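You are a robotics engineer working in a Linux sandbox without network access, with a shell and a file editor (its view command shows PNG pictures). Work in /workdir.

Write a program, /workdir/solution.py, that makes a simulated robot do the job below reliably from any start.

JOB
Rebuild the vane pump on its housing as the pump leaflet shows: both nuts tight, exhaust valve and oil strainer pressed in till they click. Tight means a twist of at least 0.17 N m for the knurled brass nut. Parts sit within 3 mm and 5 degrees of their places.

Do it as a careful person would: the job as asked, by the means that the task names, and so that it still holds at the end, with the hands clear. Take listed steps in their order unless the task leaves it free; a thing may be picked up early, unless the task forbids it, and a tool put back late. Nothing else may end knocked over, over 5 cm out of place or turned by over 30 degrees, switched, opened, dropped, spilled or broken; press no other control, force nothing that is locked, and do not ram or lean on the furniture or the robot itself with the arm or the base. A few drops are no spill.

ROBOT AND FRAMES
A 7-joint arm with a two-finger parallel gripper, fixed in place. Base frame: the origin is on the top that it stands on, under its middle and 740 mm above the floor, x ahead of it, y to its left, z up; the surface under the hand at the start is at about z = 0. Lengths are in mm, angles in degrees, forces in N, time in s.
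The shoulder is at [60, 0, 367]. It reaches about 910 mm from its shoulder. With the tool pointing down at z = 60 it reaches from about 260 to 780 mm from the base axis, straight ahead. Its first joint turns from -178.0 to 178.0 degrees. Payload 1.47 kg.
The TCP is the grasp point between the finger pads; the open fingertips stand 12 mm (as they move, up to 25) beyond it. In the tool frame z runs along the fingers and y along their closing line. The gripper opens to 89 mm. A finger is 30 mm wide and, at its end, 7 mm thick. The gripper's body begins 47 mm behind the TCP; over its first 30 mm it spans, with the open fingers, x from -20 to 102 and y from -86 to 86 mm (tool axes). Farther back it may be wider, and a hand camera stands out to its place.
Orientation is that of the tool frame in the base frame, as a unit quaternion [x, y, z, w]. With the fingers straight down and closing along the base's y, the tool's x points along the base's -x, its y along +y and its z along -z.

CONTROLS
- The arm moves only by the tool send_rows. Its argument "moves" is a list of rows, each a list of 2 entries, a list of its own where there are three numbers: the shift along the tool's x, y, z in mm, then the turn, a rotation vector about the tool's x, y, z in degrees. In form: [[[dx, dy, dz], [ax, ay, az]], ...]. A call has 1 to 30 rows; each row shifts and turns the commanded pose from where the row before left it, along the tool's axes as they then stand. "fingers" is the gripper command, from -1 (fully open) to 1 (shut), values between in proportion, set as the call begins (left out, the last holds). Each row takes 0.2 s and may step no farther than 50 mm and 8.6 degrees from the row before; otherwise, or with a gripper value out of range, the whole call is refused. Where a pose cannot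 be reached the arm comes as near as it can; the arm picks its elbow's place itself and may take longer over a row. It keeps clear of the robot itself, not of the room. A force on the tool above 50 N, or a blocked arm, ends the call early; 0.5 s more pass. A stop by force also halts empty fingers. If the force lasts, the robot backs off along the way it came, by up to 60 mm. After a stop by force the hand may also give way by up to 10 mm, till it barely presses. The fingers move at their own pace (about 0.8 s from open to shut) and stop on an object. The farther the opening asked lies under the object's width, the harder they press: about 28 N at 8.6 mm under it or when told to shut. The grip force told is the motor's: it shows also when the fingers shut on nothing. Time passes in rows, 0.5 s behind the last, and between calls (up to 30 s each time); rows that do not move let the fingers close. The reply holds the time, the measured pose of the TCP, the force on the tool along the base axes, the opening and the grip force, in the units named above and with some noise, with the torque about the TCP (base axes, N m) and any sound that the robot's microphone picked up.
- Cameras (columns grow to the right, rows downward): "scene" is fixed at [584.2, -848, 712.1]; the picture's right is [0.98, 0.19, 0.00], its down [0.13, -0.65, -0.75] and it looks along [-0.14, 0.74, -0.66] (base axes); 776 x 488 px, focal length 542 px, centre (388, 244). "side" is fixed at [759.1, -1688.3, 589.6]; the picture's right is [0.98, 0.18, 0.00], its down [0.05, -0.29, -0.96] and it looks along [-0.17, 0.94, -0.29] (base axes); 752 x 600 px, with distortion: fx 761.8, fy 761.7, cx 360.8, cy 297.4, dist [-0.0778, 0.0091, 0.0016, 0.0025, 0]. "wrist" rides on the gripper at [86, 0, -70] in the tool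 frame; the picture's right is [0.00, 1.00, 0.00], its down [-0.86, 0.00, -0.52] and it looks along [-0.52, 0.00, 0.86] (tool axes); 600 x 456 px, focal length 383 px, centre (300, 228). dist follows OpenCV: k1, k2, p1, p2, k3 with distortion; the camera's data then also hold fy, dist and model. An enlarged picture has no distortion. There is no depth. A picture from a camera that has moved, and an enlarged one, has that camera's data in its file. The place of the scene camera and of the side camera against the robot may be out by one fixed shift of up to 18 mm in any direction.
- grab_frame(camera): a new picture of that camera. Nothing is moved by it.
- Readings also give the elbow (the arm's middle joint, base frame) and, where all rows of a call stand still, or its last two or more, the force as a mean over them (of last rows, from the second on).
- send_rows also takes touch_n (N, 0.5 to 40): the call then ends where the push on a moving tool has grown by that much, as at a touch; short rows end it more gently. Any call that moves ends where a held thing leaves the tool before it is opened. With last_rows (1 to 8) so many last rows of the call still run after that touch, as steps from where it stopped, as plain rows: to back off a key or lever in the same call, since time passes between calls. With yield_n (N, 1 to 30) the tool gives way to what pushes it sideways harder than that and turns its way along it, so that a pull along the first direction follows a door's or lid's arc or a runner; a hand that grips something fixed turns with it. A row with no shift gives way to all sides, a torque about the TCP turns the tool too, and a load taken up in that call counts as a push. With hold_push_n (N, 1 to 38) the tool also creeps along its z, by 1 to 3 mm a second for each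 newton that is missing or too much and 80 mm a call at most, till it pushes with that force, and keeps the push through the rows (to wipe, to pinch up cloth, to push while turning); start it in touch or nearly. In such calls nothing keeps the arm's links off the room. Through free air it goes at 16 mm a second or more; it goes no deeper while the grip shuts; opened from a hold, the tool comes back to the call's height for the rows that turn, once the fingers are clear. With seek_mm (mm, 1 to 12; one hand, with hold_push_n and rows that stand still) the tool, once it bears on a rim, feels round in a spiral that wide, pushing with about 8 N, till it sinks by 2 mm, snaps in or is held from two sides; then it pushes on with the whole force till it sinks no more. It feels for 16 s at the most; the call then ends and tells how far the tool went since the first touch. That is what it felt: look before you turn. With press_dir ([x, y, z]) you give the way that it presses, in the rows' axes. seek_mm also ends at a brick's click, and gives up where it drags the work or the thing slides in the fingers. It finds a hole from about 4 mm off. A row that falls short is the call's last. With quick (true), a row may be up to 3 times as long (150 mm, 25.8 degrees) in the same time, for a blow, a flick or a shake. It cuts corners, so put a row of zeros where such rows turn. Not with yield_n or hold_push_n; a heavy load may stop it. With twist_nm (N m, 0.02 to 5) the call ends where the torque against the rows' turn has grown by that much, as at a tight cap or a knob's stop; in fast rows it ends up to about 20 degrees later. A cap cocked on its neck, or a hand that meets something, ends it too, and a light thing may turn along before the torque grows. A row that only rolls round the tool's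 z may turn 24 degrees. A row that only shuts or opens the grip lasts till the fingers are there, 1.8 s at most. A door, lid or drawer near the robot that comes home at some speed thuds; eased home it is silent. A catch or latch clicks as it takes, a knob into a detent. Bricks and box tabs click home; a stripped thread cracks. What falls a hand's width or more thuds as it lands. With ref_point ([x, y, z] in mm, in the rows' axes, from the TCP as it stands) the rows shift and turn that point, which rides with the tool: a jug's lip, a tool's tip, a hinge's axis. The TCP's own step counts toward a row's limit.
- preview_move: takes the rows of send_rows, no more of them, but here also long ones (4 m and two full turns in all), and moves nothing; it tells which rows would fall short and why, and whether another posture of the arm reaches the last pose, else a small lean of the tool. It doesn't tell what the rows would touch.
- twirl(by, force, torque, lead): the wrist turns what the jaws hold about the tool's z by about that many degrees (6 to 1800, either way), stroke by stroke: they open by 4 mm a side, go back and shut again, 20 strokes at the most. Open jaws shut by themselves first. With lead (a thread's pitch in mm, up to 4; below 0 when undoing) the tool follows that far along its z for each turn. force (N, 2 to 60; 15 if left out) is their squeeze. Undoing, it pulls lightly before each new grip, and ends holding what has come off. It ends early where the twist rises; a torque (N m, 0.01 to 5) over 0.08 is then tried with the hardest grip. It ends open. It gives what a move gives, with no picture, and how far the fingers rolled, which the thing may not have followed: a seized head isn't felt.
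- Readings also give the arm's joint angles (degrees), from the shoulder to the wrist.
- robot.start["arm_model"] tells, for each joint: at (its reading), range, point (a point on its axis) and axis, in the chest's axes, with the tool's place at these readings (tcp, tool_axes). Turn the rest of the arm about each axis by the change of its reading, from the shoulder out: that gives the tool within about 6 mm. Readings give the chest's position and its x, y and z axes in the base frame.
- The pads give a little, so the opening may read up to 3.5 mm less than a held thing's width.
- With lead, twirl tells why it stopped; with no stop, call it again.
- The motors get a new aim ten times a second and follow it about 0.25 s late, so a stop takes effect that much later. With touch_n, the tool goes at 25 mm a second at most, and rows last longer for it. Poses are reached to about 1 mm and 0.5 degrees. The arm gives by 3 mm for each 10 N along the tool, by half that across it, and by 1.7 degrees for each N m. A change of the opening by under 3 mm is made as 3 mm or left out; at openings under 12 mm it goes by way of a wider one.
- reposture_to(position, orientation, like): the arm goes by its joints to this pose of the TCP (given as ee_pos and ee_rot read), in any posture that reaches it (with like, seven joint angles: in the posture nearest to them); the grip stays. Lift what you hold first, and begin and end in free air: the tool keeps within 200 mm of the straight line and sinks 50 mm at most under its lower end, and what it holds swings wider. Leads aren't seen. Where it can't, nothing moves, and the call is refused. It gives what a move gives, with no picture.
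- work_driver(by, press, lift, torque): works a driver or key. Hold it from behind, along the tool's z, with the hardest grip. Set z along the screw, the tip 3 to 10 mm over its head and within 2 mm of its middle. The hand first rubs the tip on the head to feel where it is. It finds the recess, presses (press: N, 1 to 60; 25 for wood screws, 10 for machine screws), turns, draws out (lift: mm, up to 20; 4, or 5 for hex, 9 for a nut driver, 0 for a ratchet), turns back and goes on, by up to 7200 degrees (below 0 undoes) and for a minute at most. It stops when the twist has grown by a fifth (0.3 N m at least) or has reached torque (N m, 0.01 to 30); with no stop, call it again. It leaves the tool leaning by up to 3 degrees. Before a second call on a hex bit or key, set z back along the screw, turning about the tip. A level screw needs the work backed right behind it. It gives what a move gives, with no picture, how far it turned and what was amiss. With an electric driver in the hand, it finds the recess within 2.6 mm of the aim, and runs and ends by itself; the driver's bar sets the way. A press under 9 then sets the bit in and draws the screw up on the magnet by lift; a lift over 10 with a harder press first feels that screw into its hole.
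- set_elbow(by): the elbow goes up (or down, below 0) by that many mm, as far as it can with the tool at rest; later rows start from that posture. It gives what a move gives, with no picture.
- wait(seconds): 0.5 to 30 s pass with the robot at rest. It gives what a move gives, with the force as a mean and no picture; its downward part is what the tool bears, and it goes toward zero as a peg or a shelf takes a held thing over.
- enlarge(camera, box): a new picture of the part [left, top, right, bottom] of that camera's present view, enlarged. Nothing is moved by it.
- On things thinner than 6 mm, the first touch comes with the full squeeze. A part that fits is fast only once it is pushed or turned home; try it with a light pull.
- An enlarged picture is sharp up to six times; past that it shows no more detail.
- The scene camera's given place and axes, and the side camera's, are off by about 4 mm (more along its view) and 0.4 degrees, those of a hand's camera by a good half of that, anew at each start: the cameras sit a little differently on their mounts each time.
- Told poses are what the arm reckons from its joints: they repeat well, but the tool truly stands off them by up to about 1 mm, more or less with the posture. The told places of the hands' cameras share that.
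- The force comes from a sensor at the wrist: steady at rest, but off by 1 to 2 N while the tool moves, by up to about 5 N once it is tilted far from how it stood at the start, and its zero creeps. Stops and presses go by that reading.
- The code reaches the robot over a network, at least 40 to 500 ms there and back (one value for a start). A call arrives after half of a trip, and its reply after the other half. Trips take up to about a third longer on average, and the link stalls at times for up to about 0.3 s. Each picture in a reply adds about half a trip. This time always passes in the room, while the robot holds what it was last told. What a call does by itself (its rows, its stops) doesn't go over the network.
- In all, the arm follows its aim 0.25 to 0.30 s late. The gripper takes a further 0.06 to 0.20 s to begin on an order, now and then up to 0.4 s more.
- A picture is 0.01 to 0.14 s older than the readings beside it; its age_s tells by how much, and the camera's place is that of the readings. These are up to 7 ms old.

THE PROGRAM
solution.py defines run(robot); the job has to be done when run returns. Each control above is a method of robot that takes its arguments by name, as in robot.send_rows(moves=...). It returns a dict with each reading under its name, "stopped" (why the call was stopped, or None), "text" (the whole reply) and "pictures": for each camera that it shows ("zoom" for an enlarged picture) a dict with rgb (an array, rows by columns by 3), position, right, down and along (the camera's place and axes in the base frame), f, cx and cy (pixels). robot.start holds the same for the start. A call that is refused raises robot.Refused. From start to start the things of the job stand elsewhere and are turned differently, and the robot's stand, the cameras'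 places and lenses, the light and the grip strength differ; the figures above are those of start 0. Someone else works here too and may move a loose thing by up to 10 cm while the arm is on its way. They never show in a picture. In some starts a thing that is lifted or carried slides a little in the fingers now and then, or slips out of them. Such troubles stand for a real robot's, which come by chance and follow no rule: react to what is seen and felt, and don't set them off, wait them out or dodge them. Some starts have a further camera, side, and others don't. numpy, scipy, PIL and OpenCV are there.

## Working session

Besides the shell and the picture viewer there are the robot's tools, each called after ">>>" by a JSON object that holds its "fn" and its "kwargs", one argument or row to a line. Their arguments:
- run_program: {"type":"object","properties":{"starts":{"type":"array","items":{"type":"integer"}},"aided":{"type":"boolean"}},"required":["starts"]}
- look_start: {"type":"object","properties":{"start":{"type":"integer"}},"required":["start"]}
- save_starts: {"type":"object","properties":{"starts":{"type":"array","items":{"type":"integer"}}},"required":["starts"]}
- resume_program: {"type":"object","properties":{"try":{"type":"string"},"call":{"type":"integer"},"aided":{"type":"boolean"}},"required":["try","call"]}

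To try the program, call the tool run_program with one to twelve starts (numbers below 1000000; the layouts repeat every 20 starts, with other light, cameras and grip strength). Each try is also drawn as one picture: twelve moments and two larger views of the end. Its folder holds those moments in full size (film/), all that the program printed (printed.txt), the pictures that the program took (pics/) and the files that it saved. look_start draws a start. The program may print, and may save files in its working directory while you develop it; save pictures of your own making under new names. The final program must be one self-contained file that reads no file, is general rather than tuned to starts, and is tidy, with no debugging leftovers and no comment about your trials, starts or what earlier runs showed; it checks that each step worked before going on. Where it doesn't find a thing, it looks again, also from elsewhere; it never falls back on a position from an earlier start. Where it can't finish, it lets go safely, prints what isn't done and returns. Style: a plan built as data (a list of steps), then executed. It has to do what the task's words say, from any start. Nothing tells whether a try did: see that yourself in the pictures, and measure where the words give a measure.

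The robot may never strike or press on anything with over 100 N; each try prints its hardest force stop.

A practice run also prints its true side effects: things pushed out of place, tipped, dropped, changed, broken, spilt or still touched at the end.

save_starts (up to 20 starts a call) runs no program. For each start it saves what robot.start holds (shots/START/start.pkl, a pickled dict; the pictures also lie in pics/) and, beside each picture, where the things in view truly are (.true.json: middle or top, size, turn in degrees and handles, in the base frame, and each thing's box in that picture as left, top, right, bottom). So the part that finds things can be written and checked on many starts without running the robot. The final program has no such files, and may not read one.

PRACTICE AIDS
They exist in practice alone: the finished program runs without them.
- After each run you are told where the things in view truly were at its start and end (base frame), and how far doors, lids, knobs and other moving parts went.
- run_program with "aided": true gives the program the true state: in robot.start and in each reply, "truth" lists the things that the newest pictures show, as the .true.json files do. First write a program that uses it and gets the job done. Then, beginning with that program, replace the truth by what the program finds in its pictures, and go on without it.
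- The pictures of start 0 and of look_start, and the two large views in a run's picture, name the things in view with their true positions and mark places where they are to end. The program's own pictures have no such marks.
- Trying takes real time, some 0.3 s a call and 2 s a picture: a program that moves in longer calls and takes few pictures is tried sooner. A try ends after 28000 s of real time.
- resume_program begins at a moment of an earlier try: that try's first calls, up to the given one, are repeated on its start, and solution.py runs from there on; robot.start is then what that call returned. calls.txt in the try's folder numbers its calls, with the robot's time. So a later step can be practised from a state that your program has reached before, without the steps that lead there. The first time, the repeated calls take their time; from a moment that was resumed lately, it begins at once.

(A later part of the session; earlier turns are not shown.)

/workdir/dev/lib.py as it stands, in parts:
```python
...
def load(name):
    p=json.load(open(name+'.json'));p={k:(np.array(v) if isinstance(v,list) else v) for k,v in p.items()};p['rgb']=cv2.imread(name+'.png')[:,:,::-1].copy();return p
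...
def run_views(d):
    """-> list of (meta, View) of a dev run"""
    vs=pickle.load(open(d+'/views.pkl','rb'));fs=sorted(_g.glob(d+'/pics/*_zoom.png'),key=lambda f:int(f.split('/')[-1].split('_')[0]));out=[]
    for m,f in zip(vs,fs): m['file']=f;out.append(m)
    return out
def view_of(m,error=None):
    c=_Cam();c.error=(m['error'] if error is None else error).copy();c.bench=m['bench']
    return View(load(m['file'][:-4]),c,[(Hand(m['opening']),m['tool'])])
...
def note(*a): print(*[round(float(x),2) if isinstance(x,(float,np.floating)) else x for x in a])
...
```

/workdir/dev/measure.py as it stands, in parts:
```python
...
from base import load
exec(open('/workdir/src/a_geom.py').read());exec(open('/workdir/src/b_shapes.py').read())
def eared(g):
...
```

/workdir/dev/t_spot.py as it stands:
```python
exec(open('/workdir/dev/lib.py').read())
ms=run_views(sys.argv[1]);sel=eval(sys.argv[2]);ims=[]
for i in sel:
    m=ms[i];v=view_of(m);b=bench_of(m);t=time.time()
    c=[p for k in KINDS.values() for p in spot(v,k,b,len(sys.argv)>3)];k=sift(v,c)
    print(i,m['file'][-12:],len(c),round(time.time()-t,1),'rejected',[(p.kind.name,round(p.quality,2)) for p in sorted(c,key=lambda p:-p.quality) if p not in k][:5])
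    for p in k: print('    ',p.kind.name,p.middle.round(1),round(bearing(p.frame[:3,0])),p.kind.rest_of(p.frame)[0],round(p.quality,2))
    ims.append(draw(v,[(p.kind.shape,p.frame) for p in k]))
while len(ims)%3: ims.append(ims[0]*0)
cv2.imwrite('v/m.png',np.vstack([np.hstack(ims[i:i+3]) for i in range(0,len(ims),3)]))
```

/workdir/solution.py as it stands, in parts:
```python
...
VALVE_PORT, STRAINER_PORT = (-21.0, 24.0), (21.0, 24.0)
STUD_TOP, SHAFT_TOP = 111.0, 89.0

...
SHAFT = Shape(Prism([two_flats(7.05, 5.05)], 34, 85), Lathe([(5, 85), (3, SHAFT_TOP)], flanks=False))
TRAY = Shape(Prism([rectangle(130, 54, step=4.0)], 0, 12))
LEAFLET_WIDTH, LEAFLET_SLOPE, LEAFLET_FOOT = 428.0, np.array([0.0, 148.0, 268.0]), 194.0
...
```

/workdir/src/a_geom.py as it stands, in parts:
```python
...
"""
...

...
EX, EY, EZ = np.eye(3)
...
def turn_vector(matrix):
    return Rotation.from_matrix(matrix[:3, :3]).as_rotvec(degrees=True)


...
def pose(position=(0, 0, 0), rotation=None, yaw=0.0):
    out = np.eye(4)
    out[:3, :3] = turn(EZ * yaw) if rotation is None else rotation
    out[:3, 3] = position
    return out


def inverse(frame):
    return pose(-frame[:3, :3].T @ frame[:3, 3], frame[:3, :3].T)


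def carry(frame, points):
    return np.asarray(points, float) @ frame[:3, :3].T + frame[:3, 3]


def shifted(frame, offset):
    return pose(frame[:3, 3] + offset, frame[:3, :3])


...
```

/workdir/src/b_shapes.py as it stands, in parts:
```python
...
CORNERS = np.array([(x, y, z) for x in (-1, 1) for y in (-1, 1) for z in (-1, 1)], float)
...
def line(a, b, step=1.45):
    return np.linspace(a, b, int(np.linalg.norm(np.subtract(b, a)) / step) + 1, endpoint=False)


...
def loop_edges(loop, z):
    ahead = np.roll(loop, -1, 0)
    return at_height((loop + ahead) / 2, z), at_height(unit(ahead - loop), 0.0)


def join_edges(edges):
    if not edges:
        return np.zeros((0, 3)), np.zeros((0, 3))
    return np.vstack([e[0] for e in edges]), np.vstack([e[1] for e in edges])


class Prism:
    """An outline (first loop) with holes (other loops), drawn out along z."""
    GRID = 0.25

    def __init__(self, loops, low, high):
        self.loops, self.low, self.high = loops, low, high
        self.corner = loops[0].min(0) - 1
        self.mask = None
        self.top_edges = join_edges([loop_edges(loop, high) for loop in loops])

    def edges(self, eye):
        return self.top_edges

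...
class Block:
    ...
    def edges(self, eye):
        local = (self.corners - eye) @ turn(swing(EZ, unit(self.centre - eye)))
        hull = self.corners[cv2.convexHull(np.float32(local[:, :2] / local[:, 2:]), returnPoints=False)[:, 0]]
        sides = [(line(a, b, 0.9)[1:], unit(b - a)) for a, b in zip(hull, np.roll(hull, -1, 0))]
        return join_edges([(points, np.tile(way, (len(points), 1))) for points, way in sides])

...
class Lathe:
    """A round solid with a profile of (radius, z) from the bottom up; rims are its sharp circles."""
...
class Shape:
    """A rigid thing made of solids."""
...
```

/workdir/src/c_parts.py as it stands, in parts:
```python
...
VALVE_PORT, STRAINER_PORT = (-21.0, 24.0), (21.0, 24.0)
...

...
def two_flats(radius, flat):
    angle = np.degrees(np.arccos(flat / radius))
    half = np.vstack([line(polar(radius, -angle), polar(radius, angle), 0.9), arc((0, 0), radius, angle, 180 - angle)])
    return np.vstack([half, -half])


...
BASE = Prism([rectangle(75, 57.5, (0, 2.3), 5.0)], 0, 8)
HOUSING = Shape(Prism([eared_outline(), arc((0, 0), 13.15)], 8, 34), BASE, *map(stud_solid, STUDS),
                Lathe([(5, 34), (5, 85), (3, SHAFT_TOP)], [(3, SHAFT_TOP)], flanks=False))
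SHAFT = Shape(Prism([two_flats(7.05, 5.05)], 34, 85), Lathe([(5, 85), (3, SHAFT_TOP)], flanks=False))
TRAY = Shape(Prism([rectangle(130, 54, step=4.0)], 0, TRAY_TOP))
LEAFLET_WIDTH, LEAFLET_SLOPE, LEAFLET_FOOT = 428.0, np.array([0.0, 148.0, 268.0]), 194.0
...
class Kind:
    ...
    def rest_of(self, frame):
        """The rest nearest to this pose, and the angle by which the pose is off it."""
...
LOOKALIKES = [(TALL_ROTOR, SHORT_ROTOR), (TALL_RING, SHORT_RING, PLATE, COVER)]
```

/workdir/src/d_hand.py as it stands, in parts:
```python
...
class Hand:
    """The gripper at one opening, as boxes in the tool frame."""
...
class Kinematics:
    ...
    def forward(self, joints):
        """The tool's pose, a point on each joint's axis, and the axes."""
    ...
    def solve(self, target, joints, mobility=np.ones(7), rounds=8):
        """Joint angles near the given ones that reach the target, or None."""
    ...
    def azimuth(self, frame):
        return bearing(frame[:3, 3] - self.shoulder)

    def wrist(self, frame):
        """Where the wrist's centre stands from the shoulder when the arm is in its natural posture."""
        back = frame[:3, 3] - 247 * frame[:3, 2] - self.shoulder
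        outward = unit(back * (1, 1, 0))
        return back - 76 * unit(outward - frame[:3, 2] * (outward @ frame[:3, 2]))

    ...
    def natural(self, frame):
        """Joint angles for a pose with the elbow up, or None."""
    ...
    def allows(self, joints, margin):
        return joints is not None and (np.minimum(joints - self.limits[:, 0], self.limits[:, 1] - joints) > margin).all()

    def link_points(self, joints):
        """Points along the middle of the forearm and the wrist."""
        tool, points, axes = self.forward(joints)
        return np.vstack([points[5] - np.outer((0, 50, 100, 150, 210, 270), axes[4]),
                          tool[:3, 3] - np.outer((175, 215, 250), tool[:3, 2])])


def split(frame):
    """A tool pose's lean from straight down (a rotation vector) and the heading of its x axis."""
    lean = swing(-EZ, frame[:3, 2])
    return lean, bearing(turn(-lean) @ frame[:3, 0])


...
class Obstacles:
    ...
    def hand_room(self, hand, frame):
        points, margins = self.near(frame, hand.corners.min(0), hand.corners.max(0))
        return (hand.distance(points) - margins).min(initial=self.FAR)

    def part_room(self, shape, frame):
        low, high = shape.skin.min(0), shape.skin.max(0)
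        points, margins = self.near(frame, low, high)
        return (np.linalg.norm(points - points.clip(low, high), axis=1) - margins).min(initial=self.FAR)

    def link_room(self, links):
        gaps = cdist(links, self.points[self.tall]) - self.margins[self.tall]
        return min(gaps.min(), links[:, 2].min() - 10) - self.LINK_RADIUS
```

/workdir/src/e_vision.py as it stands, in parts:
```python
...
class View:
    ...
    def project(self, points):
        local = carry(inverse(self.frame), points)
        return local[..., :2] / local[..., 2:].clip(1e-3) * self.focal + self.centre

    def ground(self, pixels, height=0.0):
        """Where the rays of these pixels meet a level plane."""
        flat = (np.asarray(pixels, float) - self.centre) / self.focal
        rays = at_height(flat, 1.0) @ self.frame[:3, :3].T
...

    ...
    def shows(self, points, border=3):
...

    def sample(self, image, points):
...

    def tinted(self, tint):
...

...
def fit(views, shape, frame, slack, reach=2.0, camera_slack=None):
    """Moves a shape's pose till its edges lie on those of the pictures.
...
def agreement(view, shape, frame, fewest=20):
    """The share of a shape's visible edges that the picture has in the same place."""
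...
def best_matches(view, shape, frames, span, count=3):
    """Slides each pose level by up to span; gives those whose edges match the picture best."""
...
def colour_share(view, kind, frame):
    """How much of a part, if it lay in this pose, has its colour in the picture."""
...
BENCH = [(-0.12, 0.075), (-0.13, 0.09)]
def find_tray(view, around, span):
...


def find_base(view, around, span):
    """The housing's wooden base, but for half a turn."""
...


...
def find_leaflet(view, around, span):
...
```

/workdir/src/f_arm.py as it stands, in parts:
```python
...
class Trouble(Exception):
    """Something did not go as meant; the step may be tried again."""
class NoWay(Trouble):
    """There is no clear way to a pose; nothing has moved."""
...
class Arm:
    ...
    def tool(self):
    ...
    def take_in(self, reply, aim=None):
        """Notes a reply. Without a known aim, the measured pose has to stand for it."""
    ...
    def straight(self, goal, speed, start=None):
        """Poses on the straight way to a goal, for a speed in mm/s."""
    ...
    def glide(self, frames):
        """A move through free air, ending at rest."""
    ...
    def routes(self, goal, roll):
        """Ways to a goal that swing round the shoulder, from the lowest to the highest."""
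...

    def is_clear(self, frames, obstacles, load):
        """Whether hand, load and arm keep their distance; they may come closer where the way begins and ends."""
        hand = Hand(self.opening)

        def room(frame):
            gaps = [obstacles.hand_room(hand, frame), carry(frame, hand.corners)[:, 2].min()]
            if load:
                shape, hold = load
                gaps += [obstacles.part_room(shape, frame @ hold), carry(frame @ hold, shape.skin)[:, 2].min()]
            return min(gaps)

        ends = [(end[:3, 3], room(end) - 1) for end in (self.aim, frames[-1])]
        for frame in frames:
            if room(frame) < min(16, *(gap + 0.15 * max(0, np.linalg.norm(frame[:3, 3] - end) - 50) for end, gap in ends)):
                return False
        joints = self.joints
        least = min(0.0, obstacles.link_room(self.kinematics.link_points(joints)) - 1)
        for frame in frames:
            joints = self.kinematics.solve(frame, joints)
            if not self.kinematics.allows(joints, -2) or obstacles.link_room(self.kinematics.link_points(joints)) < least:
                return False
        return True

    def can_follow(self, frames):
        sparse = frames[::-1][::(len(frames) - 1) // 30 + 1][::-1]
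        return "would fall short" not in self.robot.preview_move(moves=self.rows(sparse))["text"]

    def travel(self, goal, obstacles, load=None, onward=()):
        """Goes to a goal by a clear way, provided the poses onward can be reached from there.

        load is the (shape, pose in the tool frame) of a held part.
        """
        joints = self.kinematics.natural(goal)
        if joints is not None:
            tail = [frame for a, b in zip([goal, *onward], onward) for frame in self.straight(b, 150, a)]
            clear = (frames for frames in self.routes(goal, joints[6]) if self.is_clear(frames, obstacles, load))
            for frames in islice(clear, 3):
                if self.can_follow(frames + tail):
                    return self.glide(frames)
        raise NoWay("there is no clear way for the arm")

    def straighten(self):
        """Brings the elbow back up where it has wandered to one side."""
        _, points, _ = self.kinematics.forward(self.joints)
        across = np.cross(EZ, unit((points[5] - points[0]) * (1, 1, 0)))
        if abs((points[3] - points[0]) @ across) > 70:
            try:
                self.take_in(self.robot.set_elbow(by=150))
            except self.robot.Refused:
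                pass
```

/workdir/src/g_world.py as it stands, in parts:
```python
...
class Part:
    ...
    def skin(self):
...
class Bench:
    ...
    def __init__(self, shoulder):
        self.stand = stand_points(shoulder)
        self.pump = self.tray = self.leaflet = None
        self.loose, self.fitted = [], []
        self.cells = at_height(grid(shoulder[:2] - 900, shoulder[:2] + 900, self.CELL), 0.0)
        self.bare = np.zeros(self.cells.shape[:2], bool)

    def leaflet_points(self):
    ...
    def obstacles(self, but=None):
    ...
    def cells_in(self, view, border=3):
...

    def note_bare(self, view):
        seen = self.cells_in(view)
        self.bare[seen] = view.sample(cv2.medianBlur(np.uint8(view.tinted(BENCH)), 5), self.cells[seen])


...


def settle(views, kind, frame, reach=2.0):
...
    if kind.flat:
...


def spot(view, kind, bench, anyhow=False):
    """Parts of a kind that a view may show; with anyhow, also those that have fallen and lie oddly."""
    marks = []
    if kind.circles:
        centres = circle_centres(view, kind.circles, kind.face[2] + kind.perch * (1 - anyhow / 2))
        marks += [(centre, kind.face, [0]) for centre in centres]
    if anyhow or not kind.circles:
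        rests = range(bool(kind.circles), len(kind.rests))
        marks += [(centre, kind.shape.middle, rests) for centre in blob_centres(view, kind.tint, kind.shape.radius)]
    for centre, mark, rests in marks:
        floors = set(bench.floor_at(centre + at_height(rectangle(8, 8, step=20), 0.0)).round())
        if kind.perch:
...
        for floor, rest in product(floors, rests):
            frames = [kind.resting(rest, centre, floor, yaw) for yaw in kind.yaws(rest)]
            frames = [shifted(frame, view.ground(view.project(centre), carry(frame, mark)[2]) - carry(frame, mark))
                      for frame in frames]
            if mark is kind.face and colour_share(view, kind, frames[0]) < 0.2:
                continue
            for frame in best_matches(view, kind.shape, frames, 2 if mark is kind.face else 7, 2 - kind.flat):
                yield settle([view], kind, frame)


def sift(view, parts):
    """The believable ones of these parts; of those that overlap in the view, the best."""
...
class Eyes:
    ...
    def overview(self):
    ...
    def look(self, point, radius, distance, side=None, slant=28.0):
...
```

View /workdir/v/m.png

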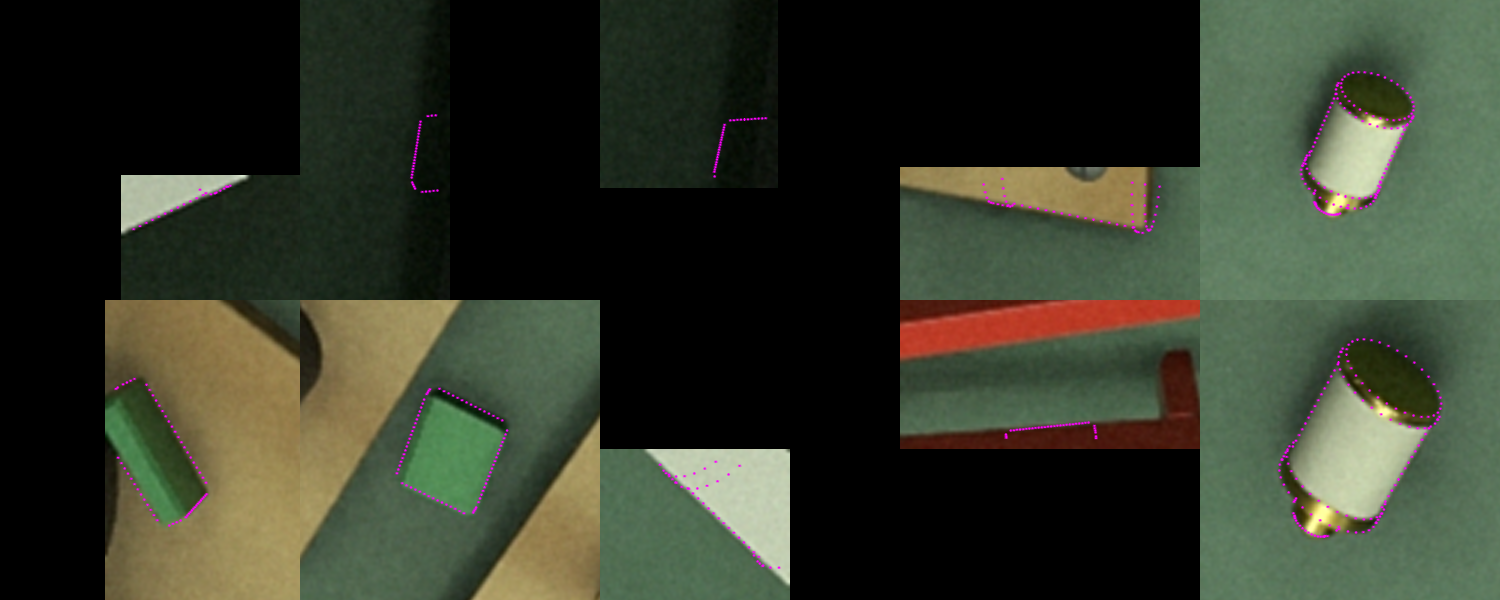

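```bash
cd /workdir && python3 - <<'EOF'
s=open('src/g_world.py').read()
a=s.index('def settle');b=s.index('def spot')
s=s[:a]+'''def likeness(view, kind, frame):
    """How well a picture bears out a part in this pose, from 0 to 1."""
    shown = view.shows(carry(frame, kind.shape.skin[::5])).mean()
    return (agreement(view, kind.shape, frame) * min(1.0, 0.4 + 1.5 * colour_share(view, kind, frame))
            * min(1.0, shown + 0.25 * kind.flat) ** 2)


def settle(views, kind, frame, reach=2.0):
    """Fits a part that lies still near a pose."""
    view, doubt = views[0], 0.0
    if kind.flat:
        free = fit(views, kind.shape, frame, (5, 5, 8, 0, 0, 4), reach)
        top, rise = carry(free, kind.face), free[2, 3] - frame[2, 3]
        frame, doubt = shifted(free, view.ground(view.project(top), top[2] - rise) - top), (rise / 14) ** 2
    frame = fit(views, kind.shape, frame, (3, 3, 0.05, 0, 0, 6), reach)
    return Part(kind, frame, np.mean([likeness(view, kind, frame) for view in views]) - doubt)


'''+s[b:]
s=s.replace('''            floors = {kind.perch} | (floors if anyhow else set())
''','''            perched = kind.flat or TRAY_TOP in floors
            floors = ({kind.perch} if perched else set()) | (floors if anyhow else set())
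''')
open('src/g_world.py','w').write(s)
s=open('src/c_parts.py').read()
s=s.replace('STUD_TOP, SHAFT_TOP = 111.0, 89.0','STUD_TOP, SHAFT_TOP, TRAY_TOP = 111.0, 89.0, 12.0').replace('step=4.0)], 0, 12))','step=4.0)], 0, TRAY_TOP))')
open('src/c_parts.py','w').write(s)
EOF
python3 dev/t_spot.py runs/007_start17 'range(0,14)' 2>&1 | sed 's/np.float64//g'
```

```text
0 004_zoom.png 98 7.2 rejected [('exhaust valve', (0.86)), ('green vane', (0.65)), ('green vane', (0.61)), ('green vane', (0.6)), ('green vane', (0.6))]
     tall ring [ 242.1 -263.    13. ] 3 0 0.81
     green vane [ 283.3 -451.2   15.6] 61 0 0.97
     knurled nut [ 400.  -373.2    7.5] 0 0 0.92
     exhaust valve [ 391.2 -470.7    8.6] -104 2 0.87
     green vane [ 236.6 -495.     2.5] 9 1 0.82
1 007_zoom.png 55 4.0 rejected [('green vane', (0.74)), ('green vane', (0.6)), ('green vane', (0.53)), ('tall ring', (0.49)), ('green vane', (0.49))]
     green vane [ 238.8 -497.2    2.5] 10 1 0.81
     green vane [ 287.  -452.9   16.6] 31 0 0.63
2 011_zoom.png 46 3.2 rejected [('green vane', (0.56)), ('green vane', (0.53)), ('green vane', (0.53)), ('tall ring', (0.43)), ('knurled nut', (0.36))]
     knurled nut [ 399.2 -373.8    7.5] 0 0 0.98
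     green vane [ 282.1 -452.5   16.6] 61 0 0.95
     tall ring [ 241.  -263.6   13. ] 3 0 0.67
3 014_zoom.png 70 4.9 rejected [('green vane', (0.47)), ('short rotor', (0.45)), ('green vane', (0.45)), ('green vane', (0.43)), ('tall ring', (0.42))]
     tall rotor [ 111.4 -404.9   12.9] 39 0 0.71
4 018_zoom.png 49 3.1 rejected [('green vane', (0.64)), ('green vane', (0.58)), ('green vane', (0.54)), ('green vane', (0.53)), ('tall ring', (0.51))]
     green vane [ 239.7 -500.2    7.7] 11 0 0.68
5 022_zoom.png 4 0.9 rejected [('oil strainer', (0.01)), ('oil strainer', (0.01)), ('oil strainer', (0.01)), ('oil strainer', (0.01))]
6 025_zoom.png 24 1.8 rejected [('green vane', (0.68)), ('green vane', (0.65)), ('green vane', (0.53)), ('middle plate', (0.53)), ('green vane', (0.52))]
     short ring [ 270.1 -135.7    8. ] -107 0 0.72
     green vane [119.3 166.2   7.7] 85 0 0.69
7 030_zoom.png 32 2.6 rejected [('end cover', (0.42)), ('short ring', (0.38)), ('oil strainer', (0.35)), ('middle plate', (0.34)), ('oil strainer', (0.32))]
     tall ring [ 242.9 -267.1   13. ] 4 0 0.86
8 034_zoom.png 29 2.5 rejected [('oil strainer', (0.45)), ('knurled nut', (0.39)), ('end cover', (0.37)), ('tall rotor', (0.36)), ('knurled nut', (0.35))]
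     short rotor [ 375.  -210.9    7.9] 14 0 0.98
     tall ring [ 242.6 -267.1   13. ] 4 0 0.94
9 040_zoom.png 26 2.3 rejected [('brown vane', (0.56)), ('brown vane', (0.55)), ('brown vane', (0.55)), ('brown vane', (0.48)), ('oil strainer', (0.47))]
     washer [ 187.5 -626.4   21. ] 0 0 1.0
     knurled nut [ 111.7 -505.2    7.5] 0 0 1.0
     washer [ 187.2 -686.6   21. ] 0 0 0.97
     shaft seal [ 187.8 -556.3   22.8] 0 0 0.93
     oil strainer [  67.4 -707.7    9. ] -157 1 0.73
10 044_zoom.png 57 4.9 rejected [('brown vane', (0.8)), ('brown vane', (0.74)), ('brown vane', (0.71)), ('green vane', (0.68)), ('brown vane', (0.64))]
     middle plate [ 372.2 -725.    15. ] -85 0 0.98
     end cover [ 347.  -582.8   11. ] -89 0 0.91
     washer [ 186.7 -626.7   21. ] 0 0 1.0
     washer [ 186.4 -686.9   21. ] 0 0 0.98
     shaft seal [ 187.  -556.5   22.8] 0 0 0.94
     brown vane [ 244.5 -582.2   24.6] -1 0 0.94
     brown vane [ 245.5 -541.8   24.6] -1 0 0.93
     green vane [ 236.3 -498.9    2.5] 10 1 0.73
     green vane [ 283.7 -454.    15.6] 61 0 0.67
11 048_zoom.png 37 3.9 rejected [('middle plate', (0.37)), ('end cover', (0.36)), ('short ring', (0.34)), ('short rotor', (0.34)), ('tall rotor', (0.32))]
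     middle plate [ 372.7 -724.4   15. ] -85 0 0.94
12 051_zoom.png 33 2.5 rejected [('oil strainer', (0.47)), ('oil strainer', (0.45)), ('knurled nut', (0.43)), ('washer', (0.42)), ('oil strainer', (0.42))]
     middle plate [ 372.7 -724.6   15. ] -85 0 0.86
13 054_zoom.png 4 1.2 rejected [('oil strainer', (0.48)), ('oil strainer', (0.34)), ('oil strainer', (0.32))]
     oil strainer [  67.6 -706.9    9. ] -156 1 0.86
```

```bash
cd /workdir && python3 - <<'EOF'
s=open('src/f_arm.py').read()
a=s.index('    def is_clear');b=s.index('    def can_follow')
s=s[:a]+'''    def room(self, frame, obstacles, load):
        """The least distance of the hand and its load from the bench and all on it."""
        hand = Hand(self.opening)
        gaps = [obstacles.hand_room(hand, frame), carry(frame, hand.corners)[:, 2].min()]
        if load:
            shape, hold = load
            gaps += [obstacles.part_room(shape, frame @ hold), carry(frame @ hold, shape.skin)[:, 2].min()]
        return min(gaps)

    def is_clear(self, frames, obstacles, load):
        """Whether hand, load and arm keep their distance; they may come closer where the way begins and ends."""
        ends = [(end[:3, 3], self.room(end, obstacles, load) - 1) for end in (self.aim, frames[-1])]
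        for frame in frames:
            needed = min(16, *(gap + 0.15 * max(0, np.linalg.norm(frame[:3, 3] - end) - 50) for end, gap in ends))
            if self.room(frame, obstacles, load) < needed:
                return False
        joints = self.joints
        least = min(0.0, obstacles.link_room(self.kinematics.link_points(joints)) - 1)
        for frame in frames:
            joints = self.kinematics.solve(frame, joints)
            if not self.kinematics.allows(joints, -2) or obstacles.link_room(self.kinematics.link_points(joints)) < least:
                return False
        return True

'''+s[b:]
a=s.index('    def travel')
s=s[:a]+'''    def travel(self, goal, obstacles, load=None, onward=()):
        """Goes to a goal by a clear way, provided the poses onward can be reached from there.

        load is the (shape, pose in the tool frame) of a held part.
        """
        joints = self.kinematics.natural(goal)
        if joints is not None:
            tail = [frame for a, b in zip([goal, *onward], onward) for frame in self.straight(b, 150, a)]
            clear = (frames for frames in self.routes(goal, joints[6]) if self.is_clear(frames, obstacles, load))
            for frames in islice(clear, 3):
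                if self.can_follow(frames + tail):
                    self.glide(frames)
                    return self.straighten(joints, obstacles, load)
        note('noway', goal[:3, 3], split(goal), joints, self.joints)
        raise NoWay("there is no clear way for the arm")

    def straighten(self, joints, obstacles, load):
        """Takes up these joint angles where the elbow has wandered far from them and there is room."""
        goal = self.aim
        frames = [self.kinematics.forward(between)[0] for between in np.linspace(self.joints, joints, 9)]
        needed = min(15, self.room(goal, obstacles, load) - 3)
        if abs(joints - self.joints).max() > 25 and all(self.room(frame, obstacles, load) > max(needed, 8) for frame in frames):
            note('straighten', self.joints, max(np.linalg.norm(f[:3, 3] - goal[:3, 3]) for f in frames))
            try:
                self.take_in(self.robot.reposture_to(position=goal[:3, 3].tolist(), like=joints.tolist(),
                                                     orientation=Rotation.from_matrix(goal[:3, :3]).as_quat().tolist()))
            except self.robot.Refused:
                return
            note('   ->', self.joints, self.tool[:3, 3] - goal[:3, 3])


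'''
open('src/f_arm.py','w').write(s)

s=open('src/g_world.py').read()
a=s.index('    def note_bare');b=s.index('def likeness')
s=s[:a]+'''    def bare_cells(self, view):
        """The cells in which a view shows the bare bench."""
        bare = self.cells_in(view)
        bare[bare] = view.sample(cv2.medianBlur(np.uint8(view.tinted(BENCH)), 3), self.cells[bare])
        return bare

    def distances(self, point):
        return np.linalg.norm(self.cells[..., :2] - point[:2], axis=2)

    def add(self, part):
        """Notes a loose part, unless a fitted one or one that was seen better is in its place."""
        def overlaps(other):
            return np.linalg.norm(other.middle - part.middle) < 0.9 * min(other.kind.shape.radius, part.kind.shape.radius)
        rivals = [other for other in self.loose if overlaps(other)]
        if not any(map(overlaps, self.fitted)) and all(other.quality < part.quality for other in rivals):
            self.loose = [other for other in self.loose if other not in rivals] + [part]


'''+s[b:]
s=s.replace("        self.bare = np.zeros(self.cells.shape[:2], bool)\n","")
s=s.replace("self.pump = self.tray = self.leaflet = None","self.pump = self.shaft = self.tray = self.leaflet = None")
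s=s.rstrip()+'''


class Finder:
    """Looks for the things of the job and keeps the bench's lists up to date."""

    def __init__(self, eyes, kinds):
        self.eyes, self.arm, self.bench, self.kinds = eyes, eyes.arm, eyes.bench, kinds
        self.promise = None

    def find_fixtures(self):
        """Finds housing, tray and leaflet, and where on the bench parts may lie."""
        bench, view = self.bench, self.eyes.overview()
        base, score = find_base(view, view.ground(view.size / 2), 500)
        bench.pump = base
        bench.tray, tray_score = find_tray(view, base[:3, 3], 400)
        bench.leaflet, leaflet_score = find_leaflet(view, base[:3, 3], 420)
        note('fixtures', score, tray_score, leaflet_score)
        if min(score, tray_score, leaflet_score) < 0.35:
            raise Trouble("housing, tray and leaflet are not all to be seen")
        self.measure_housing()
        error = (carry(bench.pump, (*BASE.loops[0].mean(0), 0)) - base[:3, 3]) * (1, 1, 0)
        bench.tray, bench.leaflet = shifted(bench.tray, error), shifted(bench.leaflet, error)
        self.eyes.scene.error[:3] += error @ view.told[:3, :3]
        bare = ndimage.binary_opening(bench.bare_cells(view), iterations=2)
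        patches, _ = ndimage.label(bare)
        corners = cv2.convexHull(np.argwhere(patches == np.bincount(patches[bare]).argmax())[:, ::-1].astype(np.int32))
        top = cv2.fillConvexPoly(np.zeros(bare.shape, np.uint8), corners, 1)
        x, y, _ = np.moveaxis(carry(inverse(bench.leaflet), bench.cells), -1, 0)
        reach = bench.distances(self.arm.kinematics.shoulder)
        free = (reach > 115) & (reach < 860) & ~((abs(x) < LEAFLET_WIDTH / 2) & (y > 0))
        self.promise = top * free * np.where(ndimage.binary_erosion(bare, iterations=3), 0.15, 1.0)

    def measure_housing(self):
        """Fits the housing from four sides, which also tells how the hand's camera sits on its mount."""
        bench, eyes = self.bench, self.eyes
        views = [eyes.look(carry(bench.pump, EZ * 40), 120, 380)]
        frames = [bench.pump @ pose(yaw=yaw + half) for yaw in range(-9, 10, 3) for half in (0, 180)]
        frames = [fit(views, HOUSING, frame, (5, 5, 5, 0, 0, 3), 4) for frame in best_matches(views[0], HOUSING, frames, 40)]
        bench.pump = max(frames, key=lambda frame: agreement(views[0], HOUSING, frame))
        if agreement(views[0], HOUSING, bench.pump) < 0.5:
            raise Trouble("the housing is not where it seemed to be")
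        sides = self.arm.kinematics.azimuth(bench.pump) + 180 + np.copysign(1, self.arm.joints[6]) * np.array([-140, -50, 50, 140])
        for side, distance, slant in zip(sides, (210, 260, 210, 260), (18, 38, 38, 18)):
            views.insert(0, eyes.look(carry(bench.pump, EZ * 55), 70, distance, side, slant))
        for reach in (12, 3):
            bench.pump = fit(views, HOUSING, bench.pump, (5, 5, 3, 0, 0, 2), reach, (3, 3, 4, 0.4, 0.4, 0.4))
        note('housing', eyes.wrist.error, bench.pump[:3, 3], turn_vector(bench.pump), np.array([agreement(w, HOUSING, bench.pump) for w in views]))
        if np.median([agreement(view, HOUSING, bench.pump) for view in views]) < 0.5:
            raise Trouble("the views of the housing do not agree")
        shafts = [bench.pump @ pose(yaw=yaw) for yaw in range(-90, 90, 5)]
        bench.shaft = max(shafts, key=lambda frame: sum(agreement(view, SHAFT, frame) for view in views[:4]))
        note('shaft', np.array([sum(agreement(view, SHAFT, frame) for view in views[:4]) for frame in shafts]))
        bench.shaft = fit(views[:4], SHAFT, bench.shaft, (0, 0, 0, 0, 0, 3), 0.5)
        note('shaft', turn_vector(inverse(bench.pump) @ bench.shaft))

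    def note_parts(self, view, kinds, anyhow=False):
        parts = [part for kind in kinds for part in spot(view, kind, self.bench, anyhow)]
        for part in sift(view, parts):
            if not part.kind.flat or np.linalg.norm((part.frame - self.bench.pump)[:2, 3]) > 45:
                self.bench.add(part)
                note('  saw', part.kind.name, part.middle, part.kind.rest_of(part.frame)[0], part.quality)

    def sweep(self, centre, distance=450.0, slant=28.0):
        """Views that between them cover the bench, beginning round a point."""
        bench = self.bench
        wanted = self.promise * np.exp(-bench.distances(centre) / 130)
        for _ in range(45):
            if not wanted.any():
                return
            point = bench.cells.reshape(-1, 3)[ndimage.gaussian_filter(wanted, 0.15 * distance / bench.CELL).argmax()]
            nearest = bench.cells[wanted > 0][bench.distances(point)[wanted > 0].argmin()]
            wanted[bench.distances(nearest) < 35] = 0
            try:
                view = self.eyes.look(point, 0.38 * distance, distance, slant=slant)
            except NoWay:
                wanted[bench.distances(point) < 80] = 0
                continue
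            wanted[bench.cells_in(view, 42)] = 0
            yield view

    def survey(self):
        """Looks over the bench till every part of the job has been seen."""
        for view in islice(self.sweep(self.bench.pump[:3, 3]), 16):
            self.note_parts(view, dict.fromkeys(self.kinds))
            if not Counter(self.kinds) - Counter(part.kind for part in self.bench.loose if part.quality > 0.7):
                return

    def look_again(self, kind, point, radius=None):
        """Takes a close look for a part near a point."""
        radius = radius or kind.shape.radius + 35
        kinds = next((group for group in LOOKALIKES if kind in group), [kind])
        self.note_parts(self.eyes.look(point, radius, 200 + 1.5 * radius), kinds, anyhow=True)

    def known(self, kind, least=0.0):
        parts = [part for part in self.bench.loose if part.kind is kind and part.quality > least]
        return max(parts, key=lambda part: part.quality, default=None)

    def find(self, kind, near):
        """A loose part of this kind; if none is known, searches outward from a point, twice over."""
        kinds = next((group for group in LOOKALIKES if kind in group), [kind])
        if not self.known(kind):
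            for view in chain(self.sweep(near, 400), [None], self.sweep(near, 330, 8)):
                if view:
                    self.note_parts(view, kinds, anyhow=True)
                if self.known(kind, 0.7 if view else 0):
                    break
            else:
                raise Trouble(f"no {kind.name} is to be seen")
        return self.known(kind)


'''
open('src/g_world.py','w').write(s)
s=open('src/a_geom.py').read().replace('from itertools import islice, product','from collections import Counter\nfrom itertools import chain, islice, product');open('src/a_geom.py','w').write(s)
s=open('src/b_shapes.py').read()
s=s.replace('''    """An outline (first loop) with holes (other loops), drawn out along z."""''','''    """An outline (first loop) with holes (other loops), drawn out along z; creases are its upright edges."""''')
s=s.replace("def __init__(self, loops, low, high):","def __init__(self, loops, low, high, creases=()):")
s=s.replace('''        self.top_edges = join_edges([loop_edges(loop, high) for loop in loops])
''','''        uprights = [line((*crease, low), (*crease, high)) for crease in creases]
        self.sharp_edges = join_edges([loop_edges(loop, high) for loop in loops]
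                                      + [(points, np.tile(EZ, (len(points), 1))) for points in uprights])
''').replace("return self.top_edges","return self.sharp_edges")
open('src/b_shapes.py','w').write(s)
s=open('src/c_parts.py').read()
s=s.replace("SHAFT = Shape(Prism([two_flats(7.05, 5.05)], 34, 85), Lathe([(5, 85), (3, SHAFT_TOP)], flanks=False))","SHAFT = Shape(Prism([two_flats(7.05, 5.05)], 34, 85, CORNERS[::2, :2] * (5.05, 4.92)),\n              Lathe([(5, 85), (3, SHAFT_TOP)], flanks=False))")
open('src/c_parts.py','w').write(s)
EOF
cat > /tmp/t.py <<'EOF'
exec(open('/workdir/dev/lib.py').read())
ms=run_views('runs/007_start17');W=pickle.load(open('runs/007_start17/world.pkl','rb'))
vs=[view_of(m,W['error']) for m in ms[1:5]]
sc=np.array([sum(agreement(v,SHAFT,W['pump']@pose(yaw=y)) for v in vs) for y in range(-90,90,5)]);print(sc)
f=fit(vs,SHAFT,W['pump']@pose(yaw=-90+5*sc.argmax()),(0,0,0,0,0,3),.5);print(turn_vector(inverse(W['pump'])@f))
EOF
python3 /tmp/t.py
```

```text
[2.21 1.65 1.61 1.67 1.38 1.36 1.47 1.54 1.55 1.29 1.21 1.16 1.15 1.03 1.28 0.95 1.22 1.71 3.13 2.17 1.57 1.65 1.7  1.66 1.63 1.58 1.38 1.2  1.2  1.13 1.05 0.83 0.98 0.83 0.78 1.03]
[0.   0.   0.79]
```

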